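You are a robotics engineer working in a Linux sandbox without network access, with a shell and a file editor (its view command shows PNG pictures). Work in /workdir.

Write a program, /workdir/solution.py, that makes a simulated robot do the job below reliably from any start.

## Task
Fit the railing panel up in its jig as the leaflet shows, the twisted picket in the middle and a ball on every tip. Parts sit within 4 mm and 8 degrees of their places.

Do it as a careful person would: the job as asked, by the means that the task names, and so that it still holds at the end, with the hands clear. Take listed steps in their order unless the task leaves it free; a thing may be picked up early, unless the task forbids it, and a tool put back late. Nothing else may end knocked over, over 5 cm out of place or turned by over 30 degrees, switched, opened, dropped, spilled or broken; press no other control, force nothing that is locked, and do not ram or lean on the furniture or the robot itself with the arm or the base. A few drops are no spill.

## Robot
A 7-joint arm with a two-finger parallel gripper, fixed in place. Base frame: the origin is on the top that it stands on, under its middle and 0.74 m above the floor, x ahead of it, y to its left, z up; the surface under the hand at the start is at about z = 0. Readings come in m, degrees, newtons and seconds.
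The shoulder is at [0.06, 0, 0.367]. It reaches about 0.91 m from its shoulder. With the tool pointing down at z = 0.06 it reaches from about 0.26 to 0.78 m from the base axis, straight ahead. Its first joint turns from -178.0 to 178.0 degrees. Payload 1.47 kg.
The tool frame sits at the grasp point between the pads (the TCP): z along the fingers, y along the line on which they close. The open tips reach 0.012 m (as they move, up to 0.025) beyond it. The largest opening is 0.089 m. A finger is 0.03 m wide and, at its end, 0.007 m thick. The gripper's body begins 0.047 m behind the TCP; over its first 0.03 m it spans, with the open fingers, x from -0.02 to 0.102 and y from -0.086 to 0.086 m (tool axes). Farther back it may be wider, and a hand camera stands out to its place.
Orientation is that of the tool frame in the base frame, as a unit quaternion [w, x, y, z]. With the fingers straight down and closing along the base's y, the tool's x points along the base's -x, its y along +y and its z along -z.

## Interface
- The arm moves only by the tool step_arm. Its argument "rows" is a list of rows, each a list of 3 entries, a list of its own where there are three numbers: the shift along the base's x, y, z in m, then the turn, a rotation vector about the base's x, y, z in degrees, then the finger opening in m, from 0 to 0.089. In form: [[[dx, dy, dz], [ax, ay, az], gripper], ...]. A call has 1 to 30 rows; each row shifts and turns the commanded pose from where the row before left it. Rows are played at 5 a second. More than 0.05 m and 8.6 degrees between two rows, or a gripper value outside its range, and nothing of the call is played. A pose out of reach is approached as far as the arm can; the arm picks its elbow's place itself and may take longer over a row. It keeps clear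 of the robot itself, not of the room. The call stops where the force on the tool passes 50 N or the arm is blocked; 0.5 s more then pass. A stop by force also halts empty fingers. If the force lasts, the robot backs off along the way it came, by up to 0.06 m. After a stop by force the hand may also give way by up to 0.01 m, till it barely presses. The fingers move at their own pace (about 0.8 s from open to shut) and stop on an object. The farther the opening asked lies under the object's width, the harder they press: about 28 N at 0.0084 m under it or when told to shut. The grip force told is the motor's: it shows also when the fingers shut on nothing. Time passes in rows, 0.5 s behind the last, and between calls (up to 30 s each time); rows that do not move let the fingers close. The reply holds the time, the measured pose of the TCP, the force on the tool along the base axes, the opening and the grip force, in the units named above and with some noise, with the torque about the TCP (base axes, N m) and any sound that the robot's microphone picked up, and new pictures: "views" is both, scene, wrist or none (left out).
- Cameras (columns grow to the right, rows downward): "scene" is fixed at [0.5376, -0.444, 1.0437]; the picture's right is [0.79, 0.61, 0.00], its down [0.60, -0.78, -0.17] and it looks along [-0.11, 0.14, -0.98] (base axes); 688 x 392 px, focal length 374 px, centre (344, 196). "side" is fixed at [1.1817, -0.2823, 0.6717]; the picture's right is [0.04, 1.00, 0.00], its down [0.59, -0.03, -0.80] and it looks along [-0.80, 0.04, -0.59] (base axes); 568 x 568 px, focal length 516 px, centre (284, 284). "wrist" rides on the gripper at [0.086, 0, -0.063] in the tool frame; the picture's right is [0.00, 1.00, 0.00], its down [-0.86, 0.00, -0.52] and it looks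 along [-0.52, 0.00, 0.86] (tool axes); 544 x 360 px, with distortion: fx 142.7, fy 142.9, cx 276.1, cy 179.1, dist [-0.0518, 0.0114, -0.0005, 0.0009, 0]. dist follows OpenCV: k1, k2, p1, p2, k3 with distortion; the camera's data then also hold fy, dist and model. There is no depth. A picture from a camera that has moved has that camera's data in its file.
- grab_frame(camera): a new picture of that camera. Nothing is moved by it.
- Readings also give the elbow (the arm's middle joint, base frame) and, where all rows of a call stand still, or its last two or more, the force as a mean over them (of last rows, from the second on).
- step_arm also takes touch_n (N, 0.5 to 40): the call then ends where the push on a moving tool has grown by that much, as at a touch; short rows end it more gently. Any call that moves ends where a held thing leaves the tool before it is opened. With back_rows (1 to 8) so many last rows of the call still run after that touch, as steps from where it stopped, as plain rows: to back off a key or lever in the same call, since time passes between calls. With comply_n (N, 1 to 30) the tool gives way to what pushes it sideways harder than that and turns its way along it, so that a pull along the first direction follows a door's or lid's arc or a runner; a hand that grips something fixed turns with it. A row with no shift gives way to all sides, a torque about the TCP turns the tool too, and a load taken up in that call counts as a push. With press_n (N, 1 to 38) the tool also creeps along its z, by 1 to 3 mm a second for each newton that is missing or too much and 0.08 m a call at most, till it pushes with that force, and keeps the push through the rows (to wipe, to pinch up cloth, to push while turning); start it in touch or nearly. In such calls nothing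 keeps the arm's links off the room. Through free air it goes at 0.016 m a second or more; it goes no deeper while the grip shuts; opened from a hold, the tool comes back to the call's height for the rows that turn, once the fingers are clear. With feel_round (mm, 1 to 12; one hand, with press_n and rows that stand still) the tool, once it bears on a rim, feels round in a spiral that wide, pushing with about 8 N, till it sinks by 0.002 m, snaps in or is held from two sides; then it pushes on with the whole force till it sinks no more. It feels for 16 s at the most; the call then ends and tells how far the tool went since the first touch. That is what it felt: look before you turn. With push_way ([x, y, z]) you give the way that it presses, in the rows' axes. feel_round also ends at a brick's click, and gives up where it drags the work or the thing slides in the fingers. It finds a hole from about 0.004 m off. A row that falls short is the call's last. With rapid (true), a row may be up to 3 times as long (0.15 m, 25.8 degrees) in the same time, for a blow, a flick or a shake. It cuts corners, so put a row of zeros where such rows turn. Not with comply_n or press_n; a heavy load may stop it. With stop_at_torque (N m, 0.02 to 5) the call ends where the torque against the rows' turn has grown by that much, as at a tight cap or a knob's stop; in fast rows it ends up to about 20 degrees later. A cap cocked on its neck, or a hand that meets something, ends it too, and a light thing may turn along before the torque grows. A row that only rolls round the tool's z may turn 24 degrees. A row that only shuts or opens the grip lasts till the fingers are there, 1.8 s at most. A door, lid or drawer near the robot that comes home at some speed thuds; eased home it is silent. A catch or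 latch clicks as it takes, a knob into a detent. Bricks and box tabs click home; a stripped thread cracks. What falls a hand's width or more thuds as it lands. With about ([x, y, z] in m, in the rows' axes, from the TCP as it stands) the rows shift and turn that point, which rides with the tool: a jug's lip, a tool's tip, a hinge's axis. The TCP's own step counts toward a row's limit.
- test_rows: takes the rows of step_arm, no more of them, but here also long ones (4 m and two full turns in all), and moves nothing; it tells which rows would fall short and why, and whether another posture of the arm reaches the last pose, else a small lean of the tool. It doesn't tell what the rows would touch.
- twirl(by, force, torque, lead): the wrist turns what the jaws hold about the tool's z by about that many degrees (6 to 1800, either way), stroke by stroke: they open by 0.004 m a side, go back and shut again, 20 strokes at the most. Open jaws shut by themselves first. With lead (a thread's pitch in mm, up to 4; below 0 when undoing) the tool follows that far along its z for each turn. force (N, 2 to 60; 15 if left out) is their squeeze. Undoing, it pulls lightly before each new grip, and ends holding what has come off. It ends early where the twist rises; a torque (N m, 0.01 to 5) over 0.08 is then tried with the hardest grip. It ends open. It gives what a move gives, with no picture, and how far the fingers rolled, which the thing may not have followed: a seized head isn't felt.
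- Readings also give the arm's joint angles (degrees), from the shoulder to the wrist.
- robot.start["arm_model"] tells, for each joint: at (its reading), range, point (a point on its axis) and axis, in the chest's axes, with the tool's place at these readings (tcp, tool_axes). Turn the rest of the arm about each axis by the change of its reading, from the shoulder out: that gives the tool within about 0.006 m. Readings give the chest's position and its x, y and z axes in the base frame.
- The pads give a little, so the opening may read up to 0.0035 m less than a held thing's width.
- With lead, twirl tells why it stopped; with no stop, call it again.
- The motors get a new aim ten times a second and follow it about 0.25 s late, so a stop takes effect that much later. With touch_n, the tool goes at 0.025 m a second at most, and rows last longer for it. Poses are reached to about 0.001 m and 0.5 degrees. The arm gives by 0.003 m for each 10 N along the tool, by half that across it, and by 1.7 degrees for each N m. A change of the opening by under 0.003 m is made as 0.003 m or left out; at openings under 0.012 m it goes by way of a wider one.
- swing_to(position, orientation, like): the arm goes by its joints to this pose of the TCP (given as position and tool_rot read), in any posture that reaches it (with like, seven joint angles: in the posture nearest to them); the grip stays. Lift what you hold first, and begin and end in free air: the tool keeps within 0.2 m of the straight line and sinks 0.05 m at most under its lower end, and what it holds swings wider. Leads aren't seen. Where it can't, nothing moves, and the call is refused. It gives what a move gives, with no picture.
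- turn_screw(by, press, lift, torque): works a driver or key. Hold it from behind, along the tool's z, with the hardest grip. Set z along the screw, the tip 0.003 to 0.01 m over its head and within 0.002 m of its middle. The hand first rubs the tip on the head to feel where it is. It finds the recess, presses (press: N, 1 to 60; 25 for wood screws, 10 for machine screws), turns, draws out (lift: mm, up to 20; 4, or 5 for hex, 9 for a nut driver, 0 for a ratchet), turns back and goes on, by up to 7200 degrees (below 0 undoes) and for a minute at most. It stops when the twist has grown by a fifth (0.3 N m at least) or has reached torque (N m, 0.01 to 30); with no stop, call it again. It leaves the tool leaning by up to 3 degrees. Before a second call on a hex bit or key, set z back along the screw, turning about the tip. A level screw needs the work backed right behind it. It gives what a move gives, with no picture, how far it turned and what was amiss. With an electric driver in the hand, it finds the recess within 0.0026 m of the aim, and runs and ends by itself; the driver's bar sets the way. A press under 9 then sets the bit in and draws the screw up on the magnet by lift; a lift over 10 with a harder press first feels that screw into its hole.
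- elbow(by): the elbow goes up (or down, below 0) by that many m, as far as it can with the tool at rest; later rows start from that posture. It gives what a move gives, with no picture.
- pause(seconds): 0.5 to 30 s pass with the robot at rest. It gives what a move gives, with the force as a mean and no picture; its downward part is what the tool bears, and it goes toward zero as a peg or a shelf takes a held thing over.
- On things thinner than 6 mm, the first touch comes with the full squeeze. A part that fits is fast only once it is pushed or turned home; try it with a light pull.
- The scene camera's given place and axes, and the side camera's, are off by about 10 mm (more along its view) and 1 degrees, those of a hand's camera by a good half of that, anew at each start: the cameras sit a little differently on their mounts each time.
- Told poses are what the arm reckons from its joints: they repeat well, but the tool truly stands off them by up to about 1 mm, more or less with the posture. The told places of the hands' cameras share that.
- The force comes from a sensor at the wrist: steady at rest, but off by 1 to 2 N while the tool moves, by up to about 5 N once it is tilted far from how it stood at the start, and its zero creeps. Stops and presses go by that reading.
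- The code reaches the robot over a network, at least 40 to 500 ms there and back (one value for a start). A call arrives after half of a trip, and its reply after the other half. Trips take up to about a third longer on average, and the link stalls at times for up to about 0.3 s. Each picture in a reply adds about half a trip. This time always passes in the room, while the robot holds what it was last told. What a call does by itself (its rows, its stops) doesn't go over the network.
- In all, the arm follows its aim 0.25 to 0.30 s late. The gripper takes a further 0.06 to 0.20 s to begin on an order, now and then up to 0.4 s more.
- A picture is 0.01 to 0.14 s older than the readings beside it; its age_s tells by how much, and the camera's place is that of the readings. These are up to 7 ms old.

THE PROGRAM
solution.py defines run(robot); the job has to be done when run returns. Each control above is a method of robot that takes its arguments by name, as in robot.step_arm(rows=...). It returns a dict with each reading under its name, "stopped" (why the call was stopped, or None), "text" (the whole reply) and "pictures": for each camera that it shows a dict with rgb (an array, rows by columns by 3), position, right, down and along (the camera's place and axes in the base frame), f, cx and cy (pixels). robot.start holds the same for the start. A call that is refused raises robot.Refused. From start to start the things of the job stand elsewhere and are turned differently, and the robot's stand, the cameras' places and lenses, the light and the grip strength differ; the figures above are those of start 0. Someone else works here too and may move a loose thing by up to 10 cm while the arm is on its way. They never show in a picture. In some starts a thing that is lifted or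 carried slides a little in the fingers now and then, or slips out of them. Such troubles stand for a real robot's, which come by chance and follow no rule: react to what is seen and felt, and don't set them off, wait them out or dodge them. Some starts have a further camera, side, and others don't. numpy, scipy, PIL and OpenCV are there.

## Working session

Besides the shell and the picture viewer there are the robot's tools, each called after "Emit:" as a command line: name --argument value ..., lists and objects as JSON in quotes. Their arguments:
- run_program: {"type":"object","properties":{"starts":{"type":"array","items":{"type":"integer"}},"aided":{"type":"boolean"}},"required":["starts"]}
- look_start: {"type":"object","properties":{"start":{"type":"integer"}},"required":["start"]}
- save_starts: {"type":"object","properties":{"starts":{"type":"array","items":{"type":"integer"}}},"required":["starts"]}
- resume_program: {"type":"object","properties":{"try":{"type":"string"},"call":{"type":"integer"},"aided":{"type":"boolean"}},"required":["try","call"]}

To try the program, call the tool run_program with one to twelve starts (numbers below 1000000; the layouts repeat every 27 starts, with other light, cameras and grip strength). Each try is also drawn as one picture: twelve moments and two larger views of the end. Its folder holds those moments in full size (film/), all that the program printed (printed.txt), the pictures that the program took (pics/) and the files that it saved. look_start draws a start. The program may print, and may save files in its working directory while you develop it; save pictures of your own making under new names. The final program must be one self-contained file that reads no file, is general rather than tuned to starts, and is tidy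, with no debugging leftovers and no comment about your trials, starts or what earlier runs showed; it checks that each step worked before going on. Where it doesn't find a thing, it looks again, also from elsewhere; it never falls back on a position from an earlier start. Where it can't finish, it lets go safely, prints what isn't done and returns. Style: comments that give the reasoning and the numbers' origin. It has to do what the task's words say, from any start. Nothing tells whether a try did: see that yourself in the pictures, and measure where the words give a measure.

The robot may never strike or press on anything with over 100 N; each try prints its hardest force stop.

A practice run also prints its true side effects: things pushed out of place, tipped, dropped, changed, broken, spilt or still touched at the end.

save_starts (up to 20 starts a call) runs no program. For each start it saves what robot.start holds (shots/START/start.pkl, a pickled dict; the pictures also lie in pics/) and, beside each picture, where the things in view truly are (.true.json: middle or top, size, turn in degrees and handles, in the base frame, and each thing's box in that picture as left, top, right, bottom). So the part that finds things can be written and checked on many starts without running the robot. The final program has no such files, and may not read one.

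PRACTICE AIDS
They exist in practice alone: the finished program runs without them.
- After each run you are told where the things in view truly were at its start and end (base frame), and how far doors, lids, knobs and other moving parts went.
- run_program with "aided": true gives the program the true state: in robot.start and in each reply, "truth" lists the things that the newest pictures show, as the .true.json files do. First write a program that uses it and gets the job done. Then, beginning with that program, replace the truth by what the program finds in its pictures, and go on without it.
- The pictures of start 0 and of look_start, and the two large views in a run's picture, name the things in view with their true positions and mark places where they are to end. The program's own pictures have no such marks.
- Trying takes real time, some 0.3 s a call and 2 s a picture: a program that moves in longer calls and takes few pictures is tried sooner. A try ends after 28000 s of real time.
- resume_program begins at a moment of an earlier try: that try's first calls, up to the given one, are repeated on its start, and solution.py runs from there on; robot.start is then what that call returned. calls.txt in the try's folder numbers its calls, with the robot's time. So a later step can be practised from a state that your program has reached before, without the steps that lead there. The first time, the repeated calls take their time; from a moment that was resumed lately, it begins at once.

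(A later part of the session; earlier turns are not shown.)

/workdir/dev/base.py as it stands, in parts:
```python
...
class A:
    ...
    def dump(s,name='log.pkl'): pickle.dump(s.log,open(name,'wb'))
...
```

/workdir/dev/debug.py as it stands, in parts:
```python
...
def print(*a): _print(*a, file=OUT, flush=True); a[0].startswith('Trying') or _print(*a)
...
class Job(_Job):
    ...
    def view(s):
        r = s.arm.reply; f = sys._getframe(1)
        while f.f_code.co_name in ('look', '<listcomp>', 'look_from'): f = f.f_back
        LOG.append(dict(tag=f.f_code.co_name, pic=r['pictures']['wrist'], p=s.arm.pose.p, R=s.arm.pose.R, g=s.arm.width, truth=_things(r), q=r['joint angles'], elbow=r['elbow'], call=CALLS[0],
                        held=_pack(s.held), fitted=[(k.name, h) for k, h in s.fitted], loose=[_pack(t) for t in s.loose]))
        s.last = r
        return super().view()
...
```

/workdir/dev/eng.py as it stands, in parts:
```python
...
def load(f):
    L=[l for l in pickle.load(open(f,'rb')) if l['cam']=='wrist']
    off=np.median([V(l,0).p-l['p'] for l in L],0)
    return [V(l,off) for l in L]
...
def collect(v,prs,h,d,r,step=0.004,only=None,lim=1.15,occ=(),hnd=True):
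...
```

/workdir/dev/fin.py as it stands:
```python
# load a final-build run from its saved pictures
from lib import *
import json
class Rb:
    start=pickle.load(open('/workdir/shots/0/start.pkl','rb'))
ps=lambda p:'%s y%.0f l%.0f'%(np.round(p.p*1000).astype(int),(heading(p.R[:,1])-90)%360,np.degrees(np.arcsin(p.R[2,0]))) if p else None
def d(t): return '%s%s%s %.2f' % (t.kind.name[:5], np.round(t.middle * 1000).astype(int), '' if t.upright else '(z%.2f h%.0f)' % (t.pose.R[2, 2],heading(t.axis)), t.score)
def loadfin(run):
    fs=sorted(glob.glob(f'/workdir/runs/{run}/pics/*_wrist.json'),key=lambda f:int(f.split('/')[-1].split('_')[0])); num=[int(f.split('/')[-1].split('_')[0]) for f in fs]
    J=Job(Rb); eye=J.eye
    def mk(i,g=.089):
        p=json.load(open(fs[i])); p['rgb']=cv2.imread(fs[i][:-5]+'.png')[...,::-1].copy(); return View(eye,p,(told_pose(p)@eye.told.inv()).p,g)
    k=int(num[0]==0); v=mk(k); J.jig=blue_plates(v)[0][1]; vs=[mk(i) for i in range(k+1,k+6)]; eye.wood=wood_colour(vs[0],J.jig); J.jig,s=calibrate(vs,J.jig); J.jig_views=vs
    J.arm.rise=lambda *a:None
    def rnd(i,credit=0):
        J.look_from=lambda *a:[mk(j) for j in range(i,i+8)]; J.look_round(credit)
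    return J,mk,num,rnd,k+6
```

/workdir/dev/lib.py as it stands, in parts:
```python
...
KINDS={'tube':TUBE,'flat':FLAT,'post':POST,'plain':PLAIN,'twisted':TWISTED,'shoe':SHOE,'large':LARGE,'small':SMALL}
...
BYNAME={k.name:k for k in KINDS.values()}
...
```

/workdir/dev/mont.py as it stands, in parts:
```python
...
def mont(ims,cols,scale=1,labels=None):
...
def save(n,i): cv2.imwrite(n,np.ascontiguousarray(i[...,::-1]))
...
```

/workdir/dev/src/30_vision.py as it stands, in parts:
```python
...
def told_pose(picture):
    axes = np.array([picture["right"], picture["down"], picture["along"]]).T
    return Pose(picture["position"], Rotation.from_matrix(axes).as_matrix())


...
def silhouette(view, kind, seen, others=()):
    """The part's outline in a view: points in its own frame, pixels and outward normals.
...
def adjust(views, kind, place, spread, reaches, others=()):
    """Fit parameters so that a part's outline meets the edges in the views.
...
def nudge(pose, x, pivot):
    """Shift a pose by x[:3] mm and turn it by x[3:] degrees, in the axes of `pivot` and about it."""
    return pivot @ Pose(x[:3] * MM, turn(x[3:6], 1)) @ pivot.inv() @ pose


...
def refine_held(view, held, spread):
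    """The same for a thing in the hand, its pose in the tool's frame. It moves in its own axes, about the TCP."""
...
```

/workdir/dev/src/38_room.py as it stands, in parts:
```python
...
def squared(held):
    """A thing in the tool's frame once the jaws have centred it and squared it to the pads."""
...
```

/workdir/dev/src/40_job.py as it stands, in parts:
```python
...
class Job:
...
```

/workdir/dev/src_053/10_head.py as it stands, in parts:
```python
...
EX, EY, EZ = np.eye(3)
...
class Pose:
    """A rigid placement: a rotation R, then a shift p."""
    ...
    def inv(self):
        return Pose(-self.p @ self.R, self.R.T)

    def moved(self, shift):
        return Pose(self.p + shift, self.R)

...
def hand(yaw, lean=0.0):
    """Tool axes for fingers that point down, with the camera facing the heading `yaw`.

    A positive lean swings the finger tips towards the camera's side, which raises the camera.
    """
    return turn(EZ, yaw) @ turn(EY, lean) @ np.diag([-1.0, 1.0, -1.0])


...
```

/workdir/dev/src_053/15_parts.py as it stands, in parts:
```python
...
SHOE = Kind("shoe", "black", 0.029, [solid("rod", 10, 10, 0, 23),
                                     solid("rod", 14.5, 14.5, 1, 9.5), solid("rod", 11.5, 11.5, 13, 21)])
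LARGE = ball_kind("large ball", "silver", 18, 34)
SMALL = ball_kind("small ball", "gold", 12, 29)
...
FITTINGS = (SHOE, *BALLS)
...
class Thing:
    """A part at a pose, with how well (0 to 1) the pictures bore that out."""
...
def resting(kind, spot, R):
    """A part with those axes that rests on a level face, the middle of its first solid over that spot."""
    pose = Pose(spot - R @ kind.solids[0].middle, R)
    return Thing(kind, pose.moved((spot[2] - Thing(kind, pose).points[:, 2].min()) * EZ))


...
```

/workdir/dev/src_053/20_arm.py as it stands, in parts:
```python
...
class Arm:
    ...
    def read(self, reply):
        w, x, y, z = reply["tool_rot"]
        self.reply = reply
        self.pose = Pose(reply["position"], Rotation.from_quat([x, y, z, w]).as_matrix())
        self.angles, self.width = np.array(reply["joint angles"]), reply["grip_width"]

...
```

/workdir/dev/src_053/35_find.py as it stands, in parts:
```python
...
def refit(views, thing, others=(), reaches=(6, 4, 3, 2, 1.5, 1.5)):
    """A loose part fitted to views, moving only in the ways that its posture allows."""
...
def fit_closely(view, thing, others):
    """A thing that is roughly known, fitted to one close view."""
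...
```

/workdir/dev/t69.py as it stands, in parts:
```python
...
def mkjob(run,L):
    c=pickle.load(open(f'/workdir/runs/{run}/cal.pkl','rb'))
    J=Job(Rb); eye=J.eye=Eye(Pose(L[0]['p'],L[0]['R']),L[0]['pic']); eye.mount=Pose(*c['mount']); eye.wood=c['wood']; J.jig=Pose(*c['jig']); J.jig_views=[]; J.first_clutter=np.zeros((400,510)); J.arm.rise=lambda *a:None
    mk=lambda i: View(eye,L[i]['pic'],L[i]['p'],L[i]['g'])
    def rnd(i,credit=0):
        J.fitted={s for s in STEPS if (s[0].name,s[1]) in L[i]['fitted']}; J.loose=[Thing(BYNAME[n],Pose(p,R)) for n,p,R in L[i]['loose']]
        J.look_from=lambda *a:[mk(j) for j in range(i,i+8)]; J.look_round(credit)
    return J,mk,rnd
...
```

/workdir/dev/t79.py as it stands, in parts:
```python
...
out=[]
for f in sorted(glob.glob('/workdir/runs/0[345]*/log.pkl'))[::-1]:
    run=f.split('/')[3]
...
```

View /workdir/runs/059_start245/film.png

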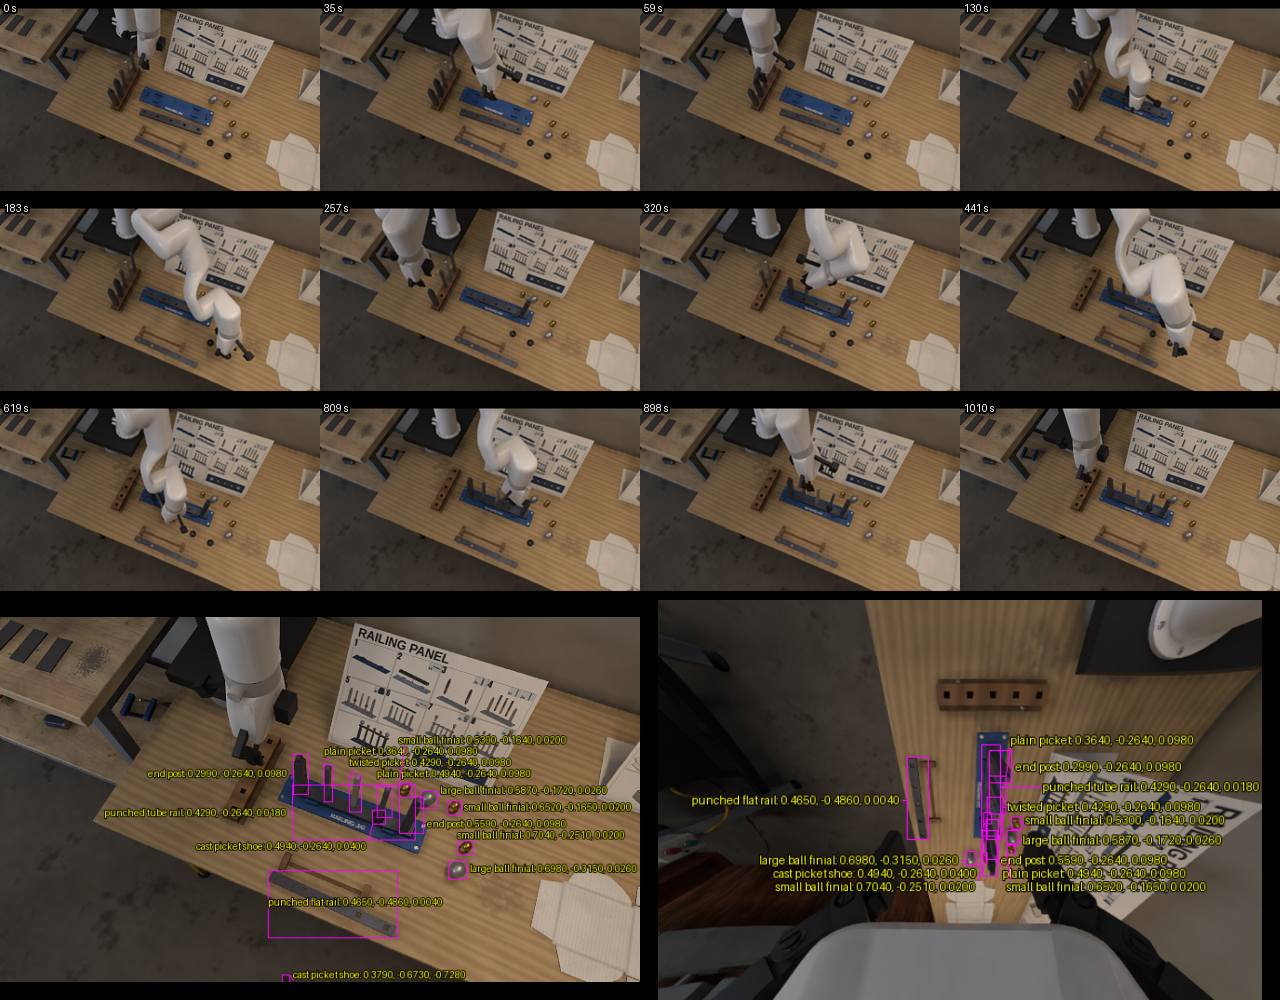

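```bash
cd /workdir/dev; export OMP_NUM_THREADS=1; cat > t80.py <<'E'
from fin import *
run=sys.argv[1]; a,b=int(sys.argv[2]),int(sys.argv[3])
fs=sorted(glob.glob(f'/workdir/runs/{run}/pics/*_wrist.json'),key=lambda f:int(f.split('/')[-1].split('_')[0]))
J=Job(Rb); last=0
for i,f in enumerate(fs):
    n=int(f.split('/')[-1].split('_')[0])
    if a<=i<=b:
        P=told_pose(json.load(open(f)))@J.eye.told.inv(); print(i,'c%d'%n,ps(P),end=' | ' if i%3 else '\n')
E
python3 t80.py 059_start245 48 112; echo; sed -n '225,400p' ../runs/059_start245/calls.txt | awk '{printf "%s:%s%s ", $1,$2,substr($4,2,1)}'
```

```text
48 c227 [ 168 -273  162] y360 l8
49 c238 [ 493 -265  270] y90 l0 | 50 c241 [ 493 -226  280] y90 l0 | 51 c245 [ 493 -335  250] y90 l-15
52 c248 [ 469 -345  301] y180 l20 | 53 c250 [ 639 -225  300] y180 l25 | 54 c252 [ 639 -425  300] y180 l25
55 c255 [ 708 -245  301] y90 l20 | 56 c258 [ 428 -285  300] y90 l20 | 57 c260 [ 270 -336  280] y180 l-0
58 c262 [ 269 -366  280] y135 l-0 | 59 c264 [ 278 -335  280] y0 l-0 | 60 c269 [ 462 -342  145] y179 l-0
61 c270 [ 462 -342   86] y179 l-0 | 62 c272 [ 461 -343   25] y180 l-0 | 63 c285 [ 309 -458   97] y210 l55
64 c286 [ 351 -434   63] y210 l55 | 65 c288 [ 393 -410   28] y210 l55 | 66 c307 [ 493 -265  270] y90 l0
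67 c310 [ 493 -226  280] y90 l0 | 68 c314 [ 493 -336  250] y90 l-15 | 69 c318 [ 409 -275  280] y180 l20
70 c321 [ 579 -156  281] y180 l25 | 71 c323 [ 580 -355  281] y180 l25 | 72 c326 [ 649 -175  280] y90 l20
73 c329 [ 368 -215  280] y90 l20 | 74 c331 [ 210 -266  260] y180 l-0 | 75 c333 [ 209 -296  260] y135 l-0
76 c336 [ 218 -264  260] y0 l0 | 77 c340 [ 435 -333  163] y137 l0 | 78 c341 [ 435 -333  104] y138 l0
79 c351 [ 430 -306  281] y180 l20 | 80 c353 [ 599 -185  280] y180 l25 | 81 c355 [ 599 -385  280] y180 l25
82 c358 [ 668 -205  281] y90 l20 | 83 c361 [ 388 -245  280] y90 l20 | 84 c363 [ 230 -295  260] y180 l0
85 c366 [ 229 -326  260] y135 l-0 | 86 c368 [ 238 -295  260] y0 l0 | 87 c372 [ 359 -356  158] y107 l-20
88 c373 [ 352 -337  100] y106 l-20 | 89 c375 [ 345 -318   45] y106 l-20 | 90 c389 [ 190 -458   97] y210 l55
91 c390 [ 231 -433   62] y210 l55 | 92 c392 [ 274 -408   28] y210 l55 | 93 c409 [ 493 -228  253] y90 l-35
94 c422 [ 493 -265  271] y90 l0 | 95 c426 [ 549 -366  144] y146 l-0 | 96 c427 [ 550 -366   84] y146 l-0
97 c429 [ 550 -366   24] y146 l-0 | 98 c434 [ 492 -265  278] y30 l-0 | 99 c445 [ 493 -265  270] y90 l0
100 c450 [ 636 -374  145] y150 l-0 | 101 c451 [ 635 -375   85] y150 l-0 | 102 c453 [ 635 -374   25] y150 l-0
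103 c463 [ 363 -266  271] y90 l0 | 104 c466 [ 363 -225  280] y90 l0 | 105 c471 [ 363 -336  250] y90 l-15
106 c474 [ 469 -345  300] y180 l20 | 107 c476 [ 640 -225  300] y180 l25 | 108 c478 [ 639 -425  300] y180 l25
109 c480 [ 708 -245  300] y90 l20 | 110 c483 [ 428 -285  301] y90 l20 | 111 c485 [ 270 -336  280] y180 l-0
112 c487 [ 269 -366  280] y135 l0 | 
225:462.4w 226:463.6t 227:476.5t 228:480.6w 229:482.2t 230:483.5t 231:485.2t 232:486.7t 233:489.9t 234:492.0t 235:493.6t 236:494.8t 237:496.3w 238:497.5t 239:499.9t 240:501.6t 241:503.2t 242:504.3t 243:506.0w 244:507.8w 245:509.2t 246:510.9t 247:512.4t 248:515.5t 249:517.6t 250:518.8w 251:520.1w 252:521.3w 253:522.6w 254:523.8w 255:525.0w 256:526.2w 257:527.4w 258:528.6w 259:530.2t 260:531.7t 261:533.7w 262:535.3t 263:536.9t 264:539.2w 265:540.5t 266:541.7t 267:542.9t 268:543.9w 269:545.1t 270:546.2t 271:547.7w 272:548.7t 273:549.9t 274:551.6t 275:553.5w 276:555.5w 277:556.7t 278:559.0w 279:561.0t 280:562.7w 281:563.9t 282:566.3w 283:568.8w 284:569.9t 285:571.5w 286:573.1w 287:574.2t 288:578.0w 289:579.2t 290:581.1w 291:582.3t 292:586.1w 293:587.2t 294:602.5t 295:605.8w 296:607.2t 297:608.5t 298:610.3t 299:611.8t 300:613.9t 301:616.7t 302:619.4t 303:623.8t 304:625.5t 305:627.5t 306:629.5w 307:630.6t 308:632.3w 309:633.5t 310:635.1w 311:636.3t 312:638.7w 313:641.1w 314:642.2t 315:644.7w 316:646.2w 317:648.2t 318:651.9w 319:653.1t 320:655.0w 321:656.2t 322:660.0w 323:661.1t 324:677.5t 325:680.5w 326:681.8t 327:683.2t 328:684.9t 329:686.4t 330:689.6t 331:691.7t 332:693.2t 333:695.3t 334:697.6w 335:699.4t 336:700.4t 337:702.5t 338:704.2t 339:705.8t 340:706.9t 341:710.2w 342:713.4w 343:714.8t 344:716.5t 345:718.0t 346:721.3t 347:723.4t 348:724.6w 349:725.7w 350:726.9w 351:728.1w 352:729.4w 353:730.6w 354:731.9w 355:733.0w 356:734.2w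 357:735.7t 358:737.7t 359:739.8w 360:741.9w 361:743.6t 362:744.7t 363:746.0t 364:751.2t 365:752.4t 366:753.7t 367:755.1t 368:756.4t 369:760.7t 370:762.4t 371:764.1t 372:765.7t 373:767.5w 374:768.7t 375:770.2t 376:772.4w 377:774.0t 378:775.3t 379:777.2t 380:778.9t 381:782.2t 382:784.3t 383:785.9t 384:788.3t 385:791.6w 386:792.8t 387:794.5t 388:796.4t 389:801.4t 390:802.6t 391:809.3t 392:811.3t 393:812.8t 394:814.1t 395:815.5w 396:816.7t 397:818.5t 398:820.1w 399:821.6w 400:823.2t 
```

```bash
cd /workdir/dev; export OMP_NUM_THREADS=1; cat > t81.py <<'E'
import glob,re,os,numpy as np
n=0
for f in sorted(glob.glob('/workdir/runs/0[3-5]*/dbg.txt')):
    run=f.split('/')[3]; L=open(f).read().split('\n'); n+=1
    jt={}
    if os.path.exists(f.replace('dbg','joints')):
        for l in open(f.replace('dbg','joints')):
            m=re.match(r'(\d+) (\w+) (\S+) \[(.*?)\]',l)
            if m: jt[int(m.group(1))]=m.group(4).split()
    k=None
    for i,l in enumerate(L):
        m=re.search(r'FETCH t=\d+ (\w+)\s*\w*\s*\[(.*?)\]',l)
        if m: k=m.group(1); src=m.group(2).split()
        if l.startswith('Trying') and ('left the tool' in l or 'slipped' in l) and k in('large','small','shoe'):
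            c=[int(x) for x in re.findall(r'\[c(\d+)',' '.join(L[max(0,i-2):i]))][-1]
            nx=next((x for x in L[i:] if 'ROUND' in x),''); 
            print(run,k,'from',' '.join(src[:2]),'at',' '.join(jt.get(c,[])),'->',nx.split(';',1)[-1][:70])
print(n)
E
python3 t81.py
```

```text
030_start0 shoe from 667 -453 at 654 -445 282 ->  missing 0; shoe[ 637 -466  17](z-1.00 h-90) 0.89
030_start3 small from 563 -113 at 563 -113 226 ->  missing 0; small[ 673 -167  12](z0.00 h156) 0.90
037_start65 shoe from 674 -386 at 497 -333 306 ->  missing 0; shoe[ 567 -378  13] 0.99
038_start56 small from 767 -281 at 760 -280 111 ->  missing 0; small[ 777 -236  13](z0.00 h70) 0.90
038_start56 small from 369 -384 at 270 -443 70 ->  missing 0; small[ 288 -462  13](z0.00 h79) 0.92
038_start73 shoe from 659 -403 at 653 -400 279 ->  missing 0; shoe[ 641 -420  12] 1.00; small[ 642 -167  30] 1.00
038_start73 small from 735 -180 at 731 -181 285 ->  missing 0; small[ 753 -182  13](z0.00 h-9) 0.91
038_start73 small from 469 -163 at 503 -138 76 ->  missing 0; small[ 472 -106  14](z0.00 h133) 0.98
038_start74 shoe from 550 -164 at 550 -164 190 ->  missing 0; shoe[ 568 -212  13](z-1.00 h-90) 0.97
039_start102 large from 759 -305 at 750 -303 75 ->  missing 0; large[ 754 -299  34] 0.88
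039_start102 shoe from 720 -482 at 695 -468 61 ->  missing 0; shoe[ 703 -472  11] 1.00
039_start102 shoe from 703 -472 at 682 -461 90 ->  missing 0; shoe[ 668 -476  15](z0.08 h48) 0.96
039_start102 small from 557 -149 at 558 -150 70 ->  missing 0; small[ 558 -111  13](z0.00 h90) 0.95
039_start102 small from 469 -103 at 508 -84 54 ->  missing 0; small[502 -83 13](z0.00 h30) 0.98
039_start102 small from 775 -232 at 649 -259 285 ->  missing 0; small[611 -99 13](z0.00 h-76) 0.99
039_start102 small from 618 -118 at 618 -118 66 ->  missing 0; small[ 619 -118  13](z0.00 h31) 0.88
039_start102 small from 596 -125 at 594 -125 65 ->  missing 0; small[ 585 -133  13](z0.00 h41) 0.91
039_start103 shoe from 639 -386 at 638 -386 280 ->  missing 0; shoe[ 686 -428  14](z-0.24 h-50) 0.99
040_start103 shoe from 491 -365 at 466 -361 53 ->  missing 0; shoe[ 336 -403  13](z-0.24 h6) 0.94; large[ 638 -345  19](
040_start103 large from 511 -365 at 510 -365 286 ->  missing 0; large[ 512 -367  34] 0.93
041_start110 shoe from 637 -373 at 397 -285 290 ->  missing 0; shoe[ 282 -394  15](z-0.24 h74) 0.92
042_start149 large from 650 -302 at 604 -234 76 ->  missing 0; large[ 626 -261  35] 0.87
042_start149 shoe from 799 -271 at 781 -265 66 ->  missing 0; shoe[ 787 -274  11] 1.00
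042_start149 small from 560 -113 at 493 -191 288 ->  missing 0; small[ 474 -194  12](z0.00 h11) 0.76
042_start149 small from 474 -194 at 483 -181 56 ->  missing 0; small[ 454 -207  13](z0.00 h-143) 0.92
042_start151 shoe from 530 -364 at 516 -309 281 ->  missing 0; flat [ 510 -473  11](z0.80 h8) 0.68; shoe[ 453 -328  15](z
042_start157 shoe from 510 -364 at 511 -364 69 ->  missing 0; shoe[ 502 -381  13] 1.00
042_start157 shoe from 502 -381 at 501 -381 66 ->  missing 0; shoe[ 504 -380  13] 1.00
045_start178 shoe from 550 -164 at 550 -164 73 ->  missing 0; shoe[ 548 -177  12] 0.99
045_start178 small from 635 -128 at 634 -128 218 ->  missing 0; small[ 676 -299  13](z0.00 h-75) 0.91
045_start178 small from 590 -164 at 590 -166 70 ->  missing 0; small[ 593 -173  29] 1.00
045_start184 large from 650 -308 at 650 -308 76 ->  missing 0; large[ 650 -308  36] 0.99
049_start219 small from 752 -192 at 657 -239 289 ->  missing 0; small[ 527 -189  13](z0.00 h-54) 0.95
049_start226 shoe from 741 -400 at 725 -390 66 ->  missing 0; shoe[ 728 -401  12] 1.00
052_start238 shoe from 566 -141 at 566 -140 65 ->  missing 0; shoe[ 569 -124  11] 1.00
052_start238 small from 730 -184 at 731 -184 283 ->  missing 0; small[826 -37 13](z0.00 h-122) 1.00
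052_start238 small from 817 -54 at 680 -298 88 ->  missing 0; small[ 689 -281  13](z0.00 h48) 0.94
053_start241 large from 742 -322 at 731 -318 73 ->  missing 0; plain[ 168 -172  95] 0.51; large[ 733 -318  36] 0.95
053_start242 large from 658 -308 at 572 -363 76 ->  missing 0; large[ 589 -479  19](z0.17 h50) 0.88
73
```

```bash
cd /workdir/dev; export OMP_NUM_THREADS=1; python3 t80.py 059_start244 66 130; echo; cat > t82.py <<'E'
from fin import *
run=sys.argv[1]; idx=eval(sys.argv[2])
fs=sorted(glob.glob(f'/workdir/runs/{run}/pics/*_wrist.json'),key=lambda f:int(f.split('/')[-1].split('_')[0]))
save('/tmp/a.png',mont([cv2.imread(fs[i][:-5]+'.png')[...,::-1][60:330,140:410] for i in idx],4,1.5,idx))
E
```

```text
66 c293 [ 552 -365   84] y147 l-0
67 c298 [ 552 -364   25] y147 l-0 | 68 c304 [ 495 -263  277] y30 l0 | 69 c319 [ 495 -264  271] y90 l0
70 c324 [ 609 -373  147] y149 l0 | 71 c325 [ 608 -374   86] y149 l0 | 72 c327 [ 608 -374   26] y149 l0
73 c334 [ 364 -264  278] y30 l0 | 74 c345 [ 365 -264  271] y90 l0 | 75 c350 [ 431 -448  157] y182 l-0
76 c351 [ 431 -447   98] y182 l-0 | 77 c353 [ 431 -447   38] y182 l-0 | 78 c358 [ 432 -265  234] y180 l-0
79 c369 [ 430 -264  271] y90 l0 | 80 c374 [ 672 -244  155] y160 l0 | 81 c375 [ 669 -245   95] y160 l0
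82 c377 [ 672 -244   35] y160 l0 | 83 c383 [ 299 -263  288] y30 l0 | 84 c435 [ 302 -262  288] y30 l-0
85 c485 [ 302 -262  287] y30 l-1 | 86 c545 [ 304 -261  288] y30 l-1 | 87 c624 [ 300 -265  271] y90 l0
88 c627 [ 299 -225  281] y90 l0 | 89 c631 [ 300 -335  251] y90 l-15 | 90 c634 [ 411 -274  281] y180 l20
91 c636 [ 581 -154  281] y180 l25 | 92 c638 [ 580 -355  281] y180 l25 | 93 c642 [ 650 -173  281] y90 l20
94 c645 [ 370 -214  281] y90 l20 | 95 c647 [ 211 -265  261] y180 l0 | 96 c649 [ 210 -295  261] y135 l-0
97 c651 [ 220 -263  261] y0 l0 | 98 c656 [ 667 -242  156] y160 l0 | 99 c657 [ 668 -243   96] y160 l0
100 c659 [ 668 -243   36] y160 l0 | 101 c665 [ 299 -264  287] y30 l0 | 102 c678 [ 300 -264  271] y90 l0
103 c683 [ 704 -286  155] y158 l8 | 104 c684 [ 711 -289   95] y158 l8 | 105 c686 [ 720 -293   36] y158 l8
106 c691 [ 559 -264  288] y30 l9 | 107 c702 [ 559 -265  271] y90 l-0 | 108 c707 [ 573 -169  150] y164 l-0
109 c708 [ 574 -170   91] y164 l-0 | 110 c710 [ 574 -170   31] y164 l-0 | 111 c715 [ 365 -263  283] y30 l-0
112 c725 [ 365 -265  271] y90 l0 | 113 c729 [ 631 -164  151] y166 l-0 | 114 c730 [ 632 -164   90] y166 l-0
115 c732 [ 632 -164   31] y166 l-0 | 116 c737 [ 430 -263  282] y30 l0 | 117 c748 [ 430 -264  270] y90 l-0
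118 c753 [ 737 -178  150] y166 l0 | 119 c754 [ 737 -178   90] y166 l0 | 120 c756 [ 738 -178   31] y166 l0
121 c762 [ 495 -263  282] y30 l-0 | 122 c772 [ 495 -264  271] y90 l0 | 123 c775 [ 300 -265  271] y90 l0
124 c780 [ 559 -264  271] y90 l0 | 125 c783 [ 364 -264  271] y90 l0 | 126 c786 [ 430 -264  270] y90 l0
127 c789 [ 494 -264  271] y90 l0 | 
```

```bash
cd /workdir/dev; export OMP_NUM_THREADS=1; python3 t82.py 059_start244 "[80,81,82,83,84,85,86,87,98,99,100,101]"
```

```text
(no output)
```

View /tmp/a.png

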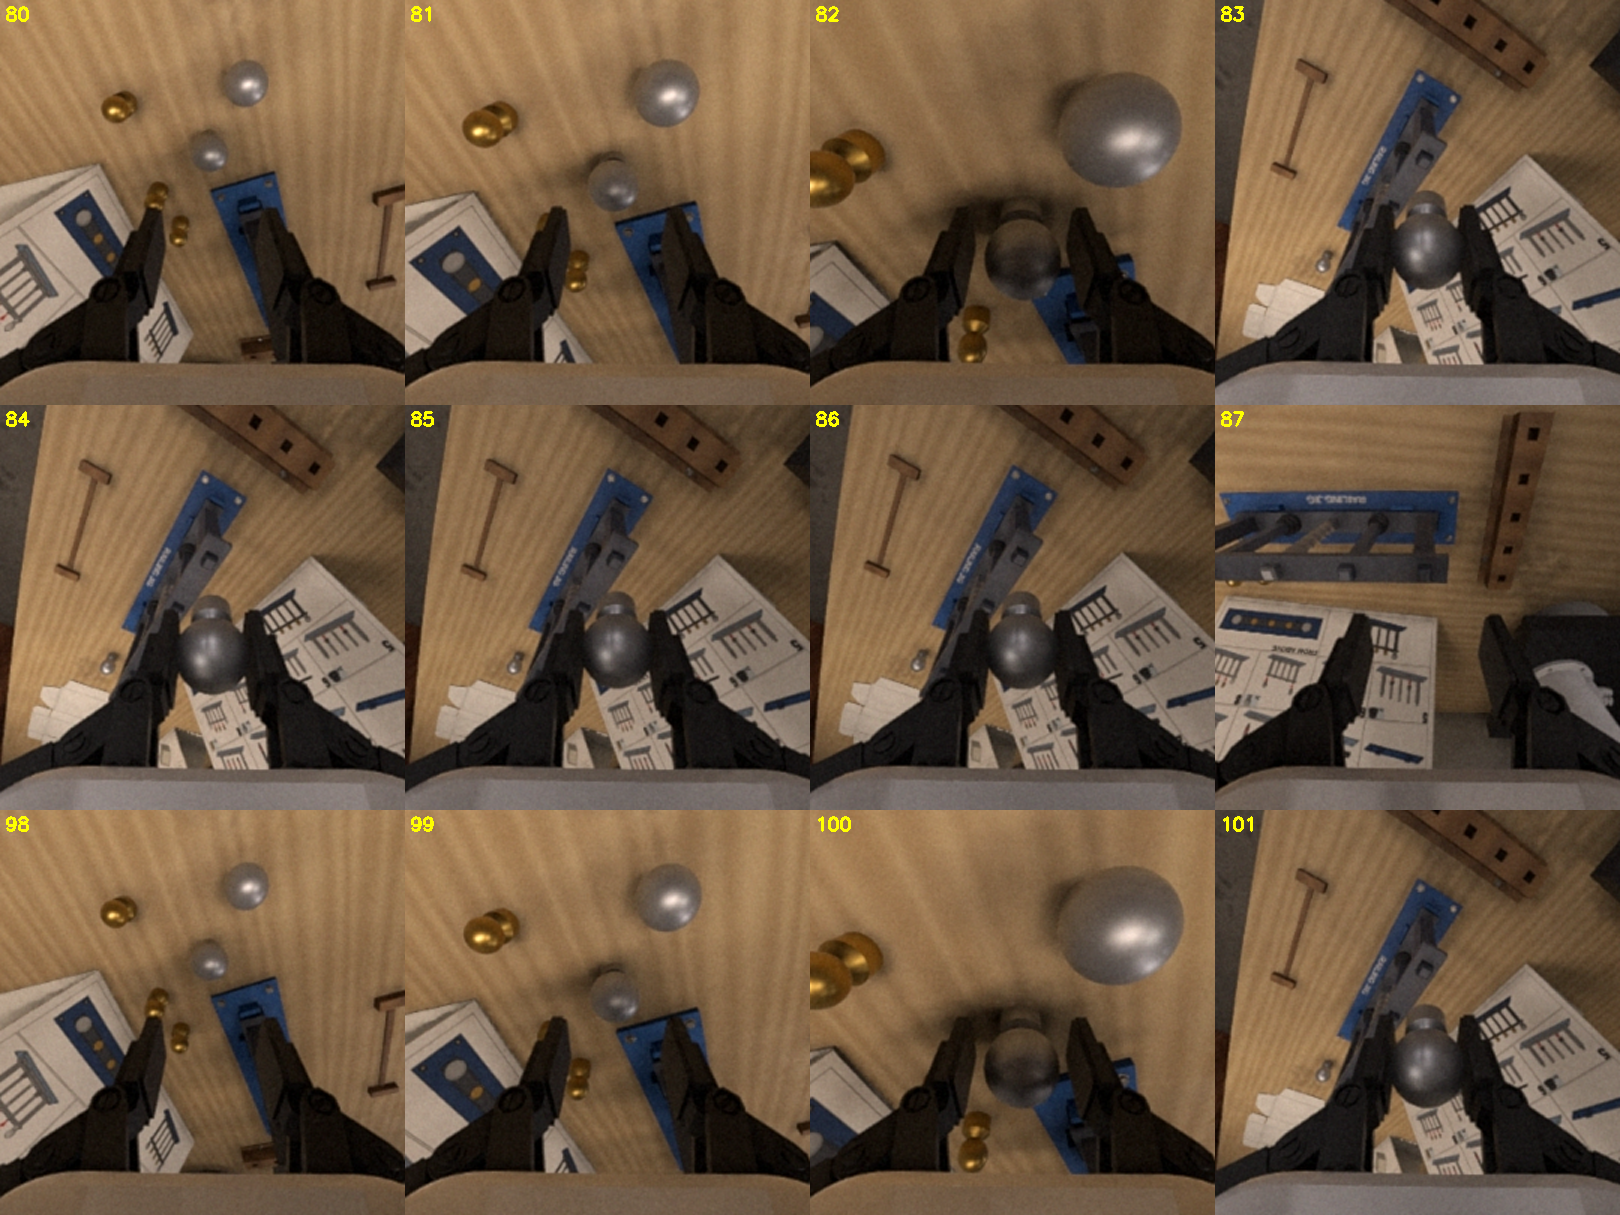

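```bash
cd /workdir/dev; export OMP_NUM_THREADS=1; cat > t83.py <<'E'
from fin import *
J,mk,num,rnd,k=loadfin('059_start244'); ims=[]
def draw(v,ts,held=False):
    im=cv2.resize(v.data['rgb'],None,fx=6,fy=6,interpolation=cv2.INTER_CUBIC)
    for t,c in zip(ts,((0,255,0),(255,0,0))):
        _,uv,_=silhouette(v,t.kind,(v.eye.mount if held else v.camera).inv()@t.pose)
        for q in uv: cv2.circle(im,tuple(((q+.5)*6).astype(int)),2,c,-1)
    c=(uv.mean(0)*6).astype(int); ims.append(im[c[1]-250:c[1]+280,c[0]-200:c[0]+200])
oth=[resting(LARGE,np.array([.719,-.292,0]),np.eye(3))]
for seq,x0 in (((80,81,82),.672),((98,99,100),.667)):
    t=resting(LARGE,np.array([x0,-.244,0]),np.eye(3))
    for i in seq:
        v=mk(i,.052); a,b=refit([v],t,oth,(2,1.5,1.5)),refit([v],t,oth); print(i,'near %.2f'%a.score,a.middle*1000,'wide %.2f'%b.score,b.middle*1000); t=fit_closely(v,t,oth)
        if i in(80,81): draw(v,[a,b])
h=resting(LARGE,np.array([0,0,0.]),np.eye(3)); h=squared(Thing(LARGE,Pose([0,0,.035],hand(0)).inv()@h.pose))
for i in (83,84,85,86,101):
    v=mk(i,.035); s=refine_held(v,h,(1.5,.5,3,.3,3,.5)); print(i,'%.2f'%s.score,s.pose.p*1000,s.middle*1000)
    if i in(83,86): draw(v,[h,s],True)
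    h=Thing(LARGE,s.pose) if i<86 else squared(Thing(LARGE,Pose([0,0,.036],hand(0)).inv()@resting(LARGE,np.array([0,0,0.]),np.eye(3)).pose))
save('/tmp/a.png',mont(ims,4))
E
python3 t83.py
```

```text
80 near 0.92 [ 670.5 -243.8   34. ] wide 0.94 [ 669.8 -243.9   34. ]
81 near 0.89 [ 671.2 -243.4   34. ] wide 0.89 [ 671.2 -243.4   34. ]
82 near 0.46 [ 670.9 -243.1   34. ] wide 0.46 [ 670.9 -243.1   34. ]
98 near 0.92 [ 667.3 -242.1   34. ] wide 0.90 [ 666.9 -241.7   34. ]
99 near 0.84 [ 667.5 -241.9   34. ] wide 0.84 [ 667.5 -241.9   34. ]
100 near 0.48 [ 667.1 -241.5   34. ] wide 0.48 [ 667.1 -241.5   34. ]
83 0.60 [ 2.4 -1.2 35.7] [ 2.1 -1.   1.7]
84 0.59 [ 3.7 -1.2 34.9] [ 3.2 -1.1  0.9]
85 0.56 [ 6.3 -1.6 34.3] [ 5.6 -1.5  0.4]
86 0.59 [ 7.7 -1.5 33.1] [ 7.  -1.4 -0.8]
101 0.62 [-0.3 -1.3 35.9] [-0.4 -1.2  1.9]
```

View /tmp/a.png

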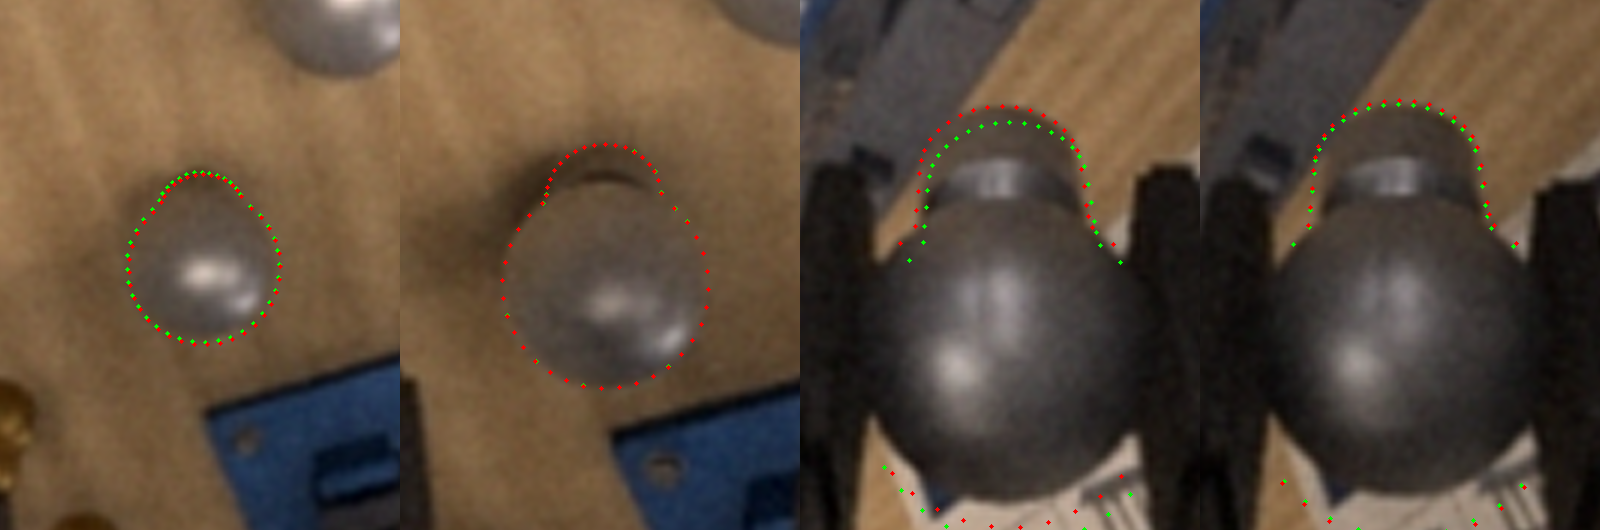

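```bash
cd /workdir/dev; export OMP_NUM_THREADS=1; cat > t84.py <<'E'
from t69 import *
import os,gc
def fit(v,k,P,reaches):
    pv=Pose(R=P.R); x,sup=adjust([v],k,lambda x,view:view.eye.mount.inv()@nudge(P,x,pv),(1.5,.5,3,.3,3,.5),reaches); return sup,nudge(P,x,pv)
N,W=(2,1.5,1.5),(4,3,2,1.5,1.5)
J,mk,num,rnd,k=loadfin('059_start244')
h=squared(Thing(LARGE,Pose([0,0,.035],hand(0)).inv()@resting(LARGE,np.array([0,0,0.]),np.eye(3)).pose))
for i in (83,84,86,101):
    v=mk(i,.035); print(i,*['%.2f %s'%(s,P.p*1000) for s,P in [fit(v,LARGE,h.pose.moved(z*EZ),r) for z,r in ((0,N),(0,W),(.004,N),(.004,W),(.008,N))]])
out=[]
for f in sorted(glob.glob('/workdir/runs/0[345]*/log.pkl'))[::-1]:
    run=f.split('/')[3]
    if not os.path.exists(f.replace('log.pkl','cal.pkl')): continue
    L=pickle.load(open(f,'rb'))
    try: J,mk,rnd=mkjob(run,L)
    except Exception as e: continue
    for i,l in enumerate(L):
        if l['tag']!='measure' or not l['held']: continue
        n,p,R=l['held']; k=BYNAME[n]
        if k not in FITTINGS: continue
        v=mk(i); ts=[t for t in l['truth'] if any(kk in t['name'] and K is k for kk,K in KINDS.items())]
        if not ts: continue
        down=v.tool.R.T@-EZ; res=[]
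        # also pretend that it sank by 4 and 8 mm
        for z in (-.008,-.004,0,.004,.008):
            for r in (N,W):
                sup,P=fit(v,k,Pose(p,R).moved(z*down),r); P=v.tool@P
                c=P([0,0,{SHOE:.0115,LARGE:.026,SMALL:.0205}[k]]); e=min(((c-t['centre'])*1000 for t in ts),key=np.linalg.norm); res.append([sup,np.hypot(*e[:2]),e[2]])
        out.append((run,i,n,np.array(res).reshape(5,2,3)))
    del L,J,mk,rnd; gc.collect()
pickle.dump(out,open('/tmp/held2.pkl','wb')); print(len(out))
E
timeout 570 python3 t84.py; cat > t85.py <<'E'
import pickle,numpy as np
out=pickle.load(open('/tmp/held2.pkl','rb'))
def rule(a,base,seeds,pen):
    c=[(a[base+s,r][0]-pen*s,tuple(a[base+s,r])) for s,r in seeds]; return max(c)[1]
for nm,seeds,pen in (('now',[(0,0),(0,1)],0),('N048',[(0,0),(1,0),(2,0)],.02),('N048 p.05',[(0,0),(1,0),(2,0)],.05),('N048+W0',[(0,0),(0,1),(1,0),(2,0)],.02),('N048+W0 .05',[(0,0),(0,1),(1,0),(2,0)],.05),('all',[(s,r) for s in range(3) for r in range(2)],0),('all .03',[(s,r) for s in range(3) for r in range(2)],.03),('all .06',[(s,r) for s in range(3) for r in range(2)],.06)):
    s=nm.ljust(12)
    for base in (2,1,0):
        e=np.array([rule(o[3],base,seeds,pen) for o in out]); s+=' | sunk%d xy %s z %s'%(4*(2-base),np.percentile(e[:,1],[50,95,99.5]).round(1),np.percentile(abs(e[:,2]),[50,95,99.5]).round(1))
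    print(s)
E
python3 t85.py
```

```text
83 0.60 [ 2.8 -1.2 35.1] 0.60 [ 2.4 -1.2 35.7] 0.63 [-0.5 -1.  40. ] 0.55 [ 0.2 -1.  38.8] 0.51 [-3.4 -0.4 43.7]
84 0.57 [ 2.8 -1.1 35.9] 0.62 [ 2.5 -1.1 36.3] 0.64 [ 0.1 -0.9 39.4] 0.64 [ 0.1 -0.9 39.4] 0.57 [-3.4 -0.2 44.4]
86 0.32 [-0.7 -0.7 34.9] 0.45 [ 6.2 -1.5 35.1] 0.61 [ 4.2 -1.1 37.7] 0.64 [ 4.2 -1.1 37.8] 0.64 [ 1.3 -0.9 42.2]
101 0.62 [-0.3 -1.3 35.9] 0.61 [-0.2 -1.3 35.8] 0.39 [ 0.2 -1.4 39. ] 0.58 [-2.6 -0.5 39.4] 0.26 [-2.1 -0.3 42.5]
396
now          | sunk0 xy [0.6 1.4 3. ] z [1.2 2.6 3.4] | sunk4 xy [0.8 2.  3.7] z [1.8 4.4 7.8] | sunk8 xy [1.3 2.6 3.7] z [ 6.2 10.7 13.3]
N048         | sunk0 xy [0.6 1.5 3.7] z [1.2 2.7 4.6] | sunk4 xy [0.6 1.4 3.4] z [1.4 2.9 5. ] | sunk8 xy [0.6 1.4 3.4] z [1.4 2.9 5.6]
N048 p.05    | sunk0 xy [0.6 1.5 2.8] z [1.2 2.6 3.4] | sunk4 xy [0.6 1.4 3.4] z [1.4 2.9 4.7] | sunk8 xy [0.6 1.4 3.4] z [1.5 3.2 7.4]
N048+W0      | sunk0 xy [0.6 1.5 3.4] z [1.2 2.6 3.4] | sunk4 xy [0.7 1.7 3.4] z [1.6 3.1 4.7] | sunk8 xy [0.6 1.8 3.7] z [1.5 3.4 7.1]
N048+W0 .05  | sunk0 xy [0.6 1.4 3. ] z [1.2 2.6 3.4] | sunk4 xy [0.7 1.7 3.4] z [1.7 3.2 5. ] | sunk8 xy [0.7 1.9 3.7] z [1.5 3.6 7.4]
all          | sunk0 xy [0.7 2.3 3.7] z [1.1 2.6 5.9] | sunk4 xy [0.8 1.8 3.7] z [1.4 2.9 5. ] | sunk8 xy [0.8 1.8 3.7] z [1.6 3.1 4.2]
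all .03      | sunk0 xy [0.6 1.5 3.7] z [1.2 2.7 4. ] | sunk4 xy [0.7 1.8 3.7] z [1.6 3.1 5. ] | sunk8 xy [0.7 1.9 3.7] z [1.7 3.3 5.2]
all .06      | sunk0 xy [0.6 1.5 3.7] z [1.2 2.6 3.4] | sunk4 xy [0.7 1.7 3.7] z [1.6 3.2 5. ] | sunk8 xy [0.8 1.9 3.8] z [1.7 3.7 7.4]
```

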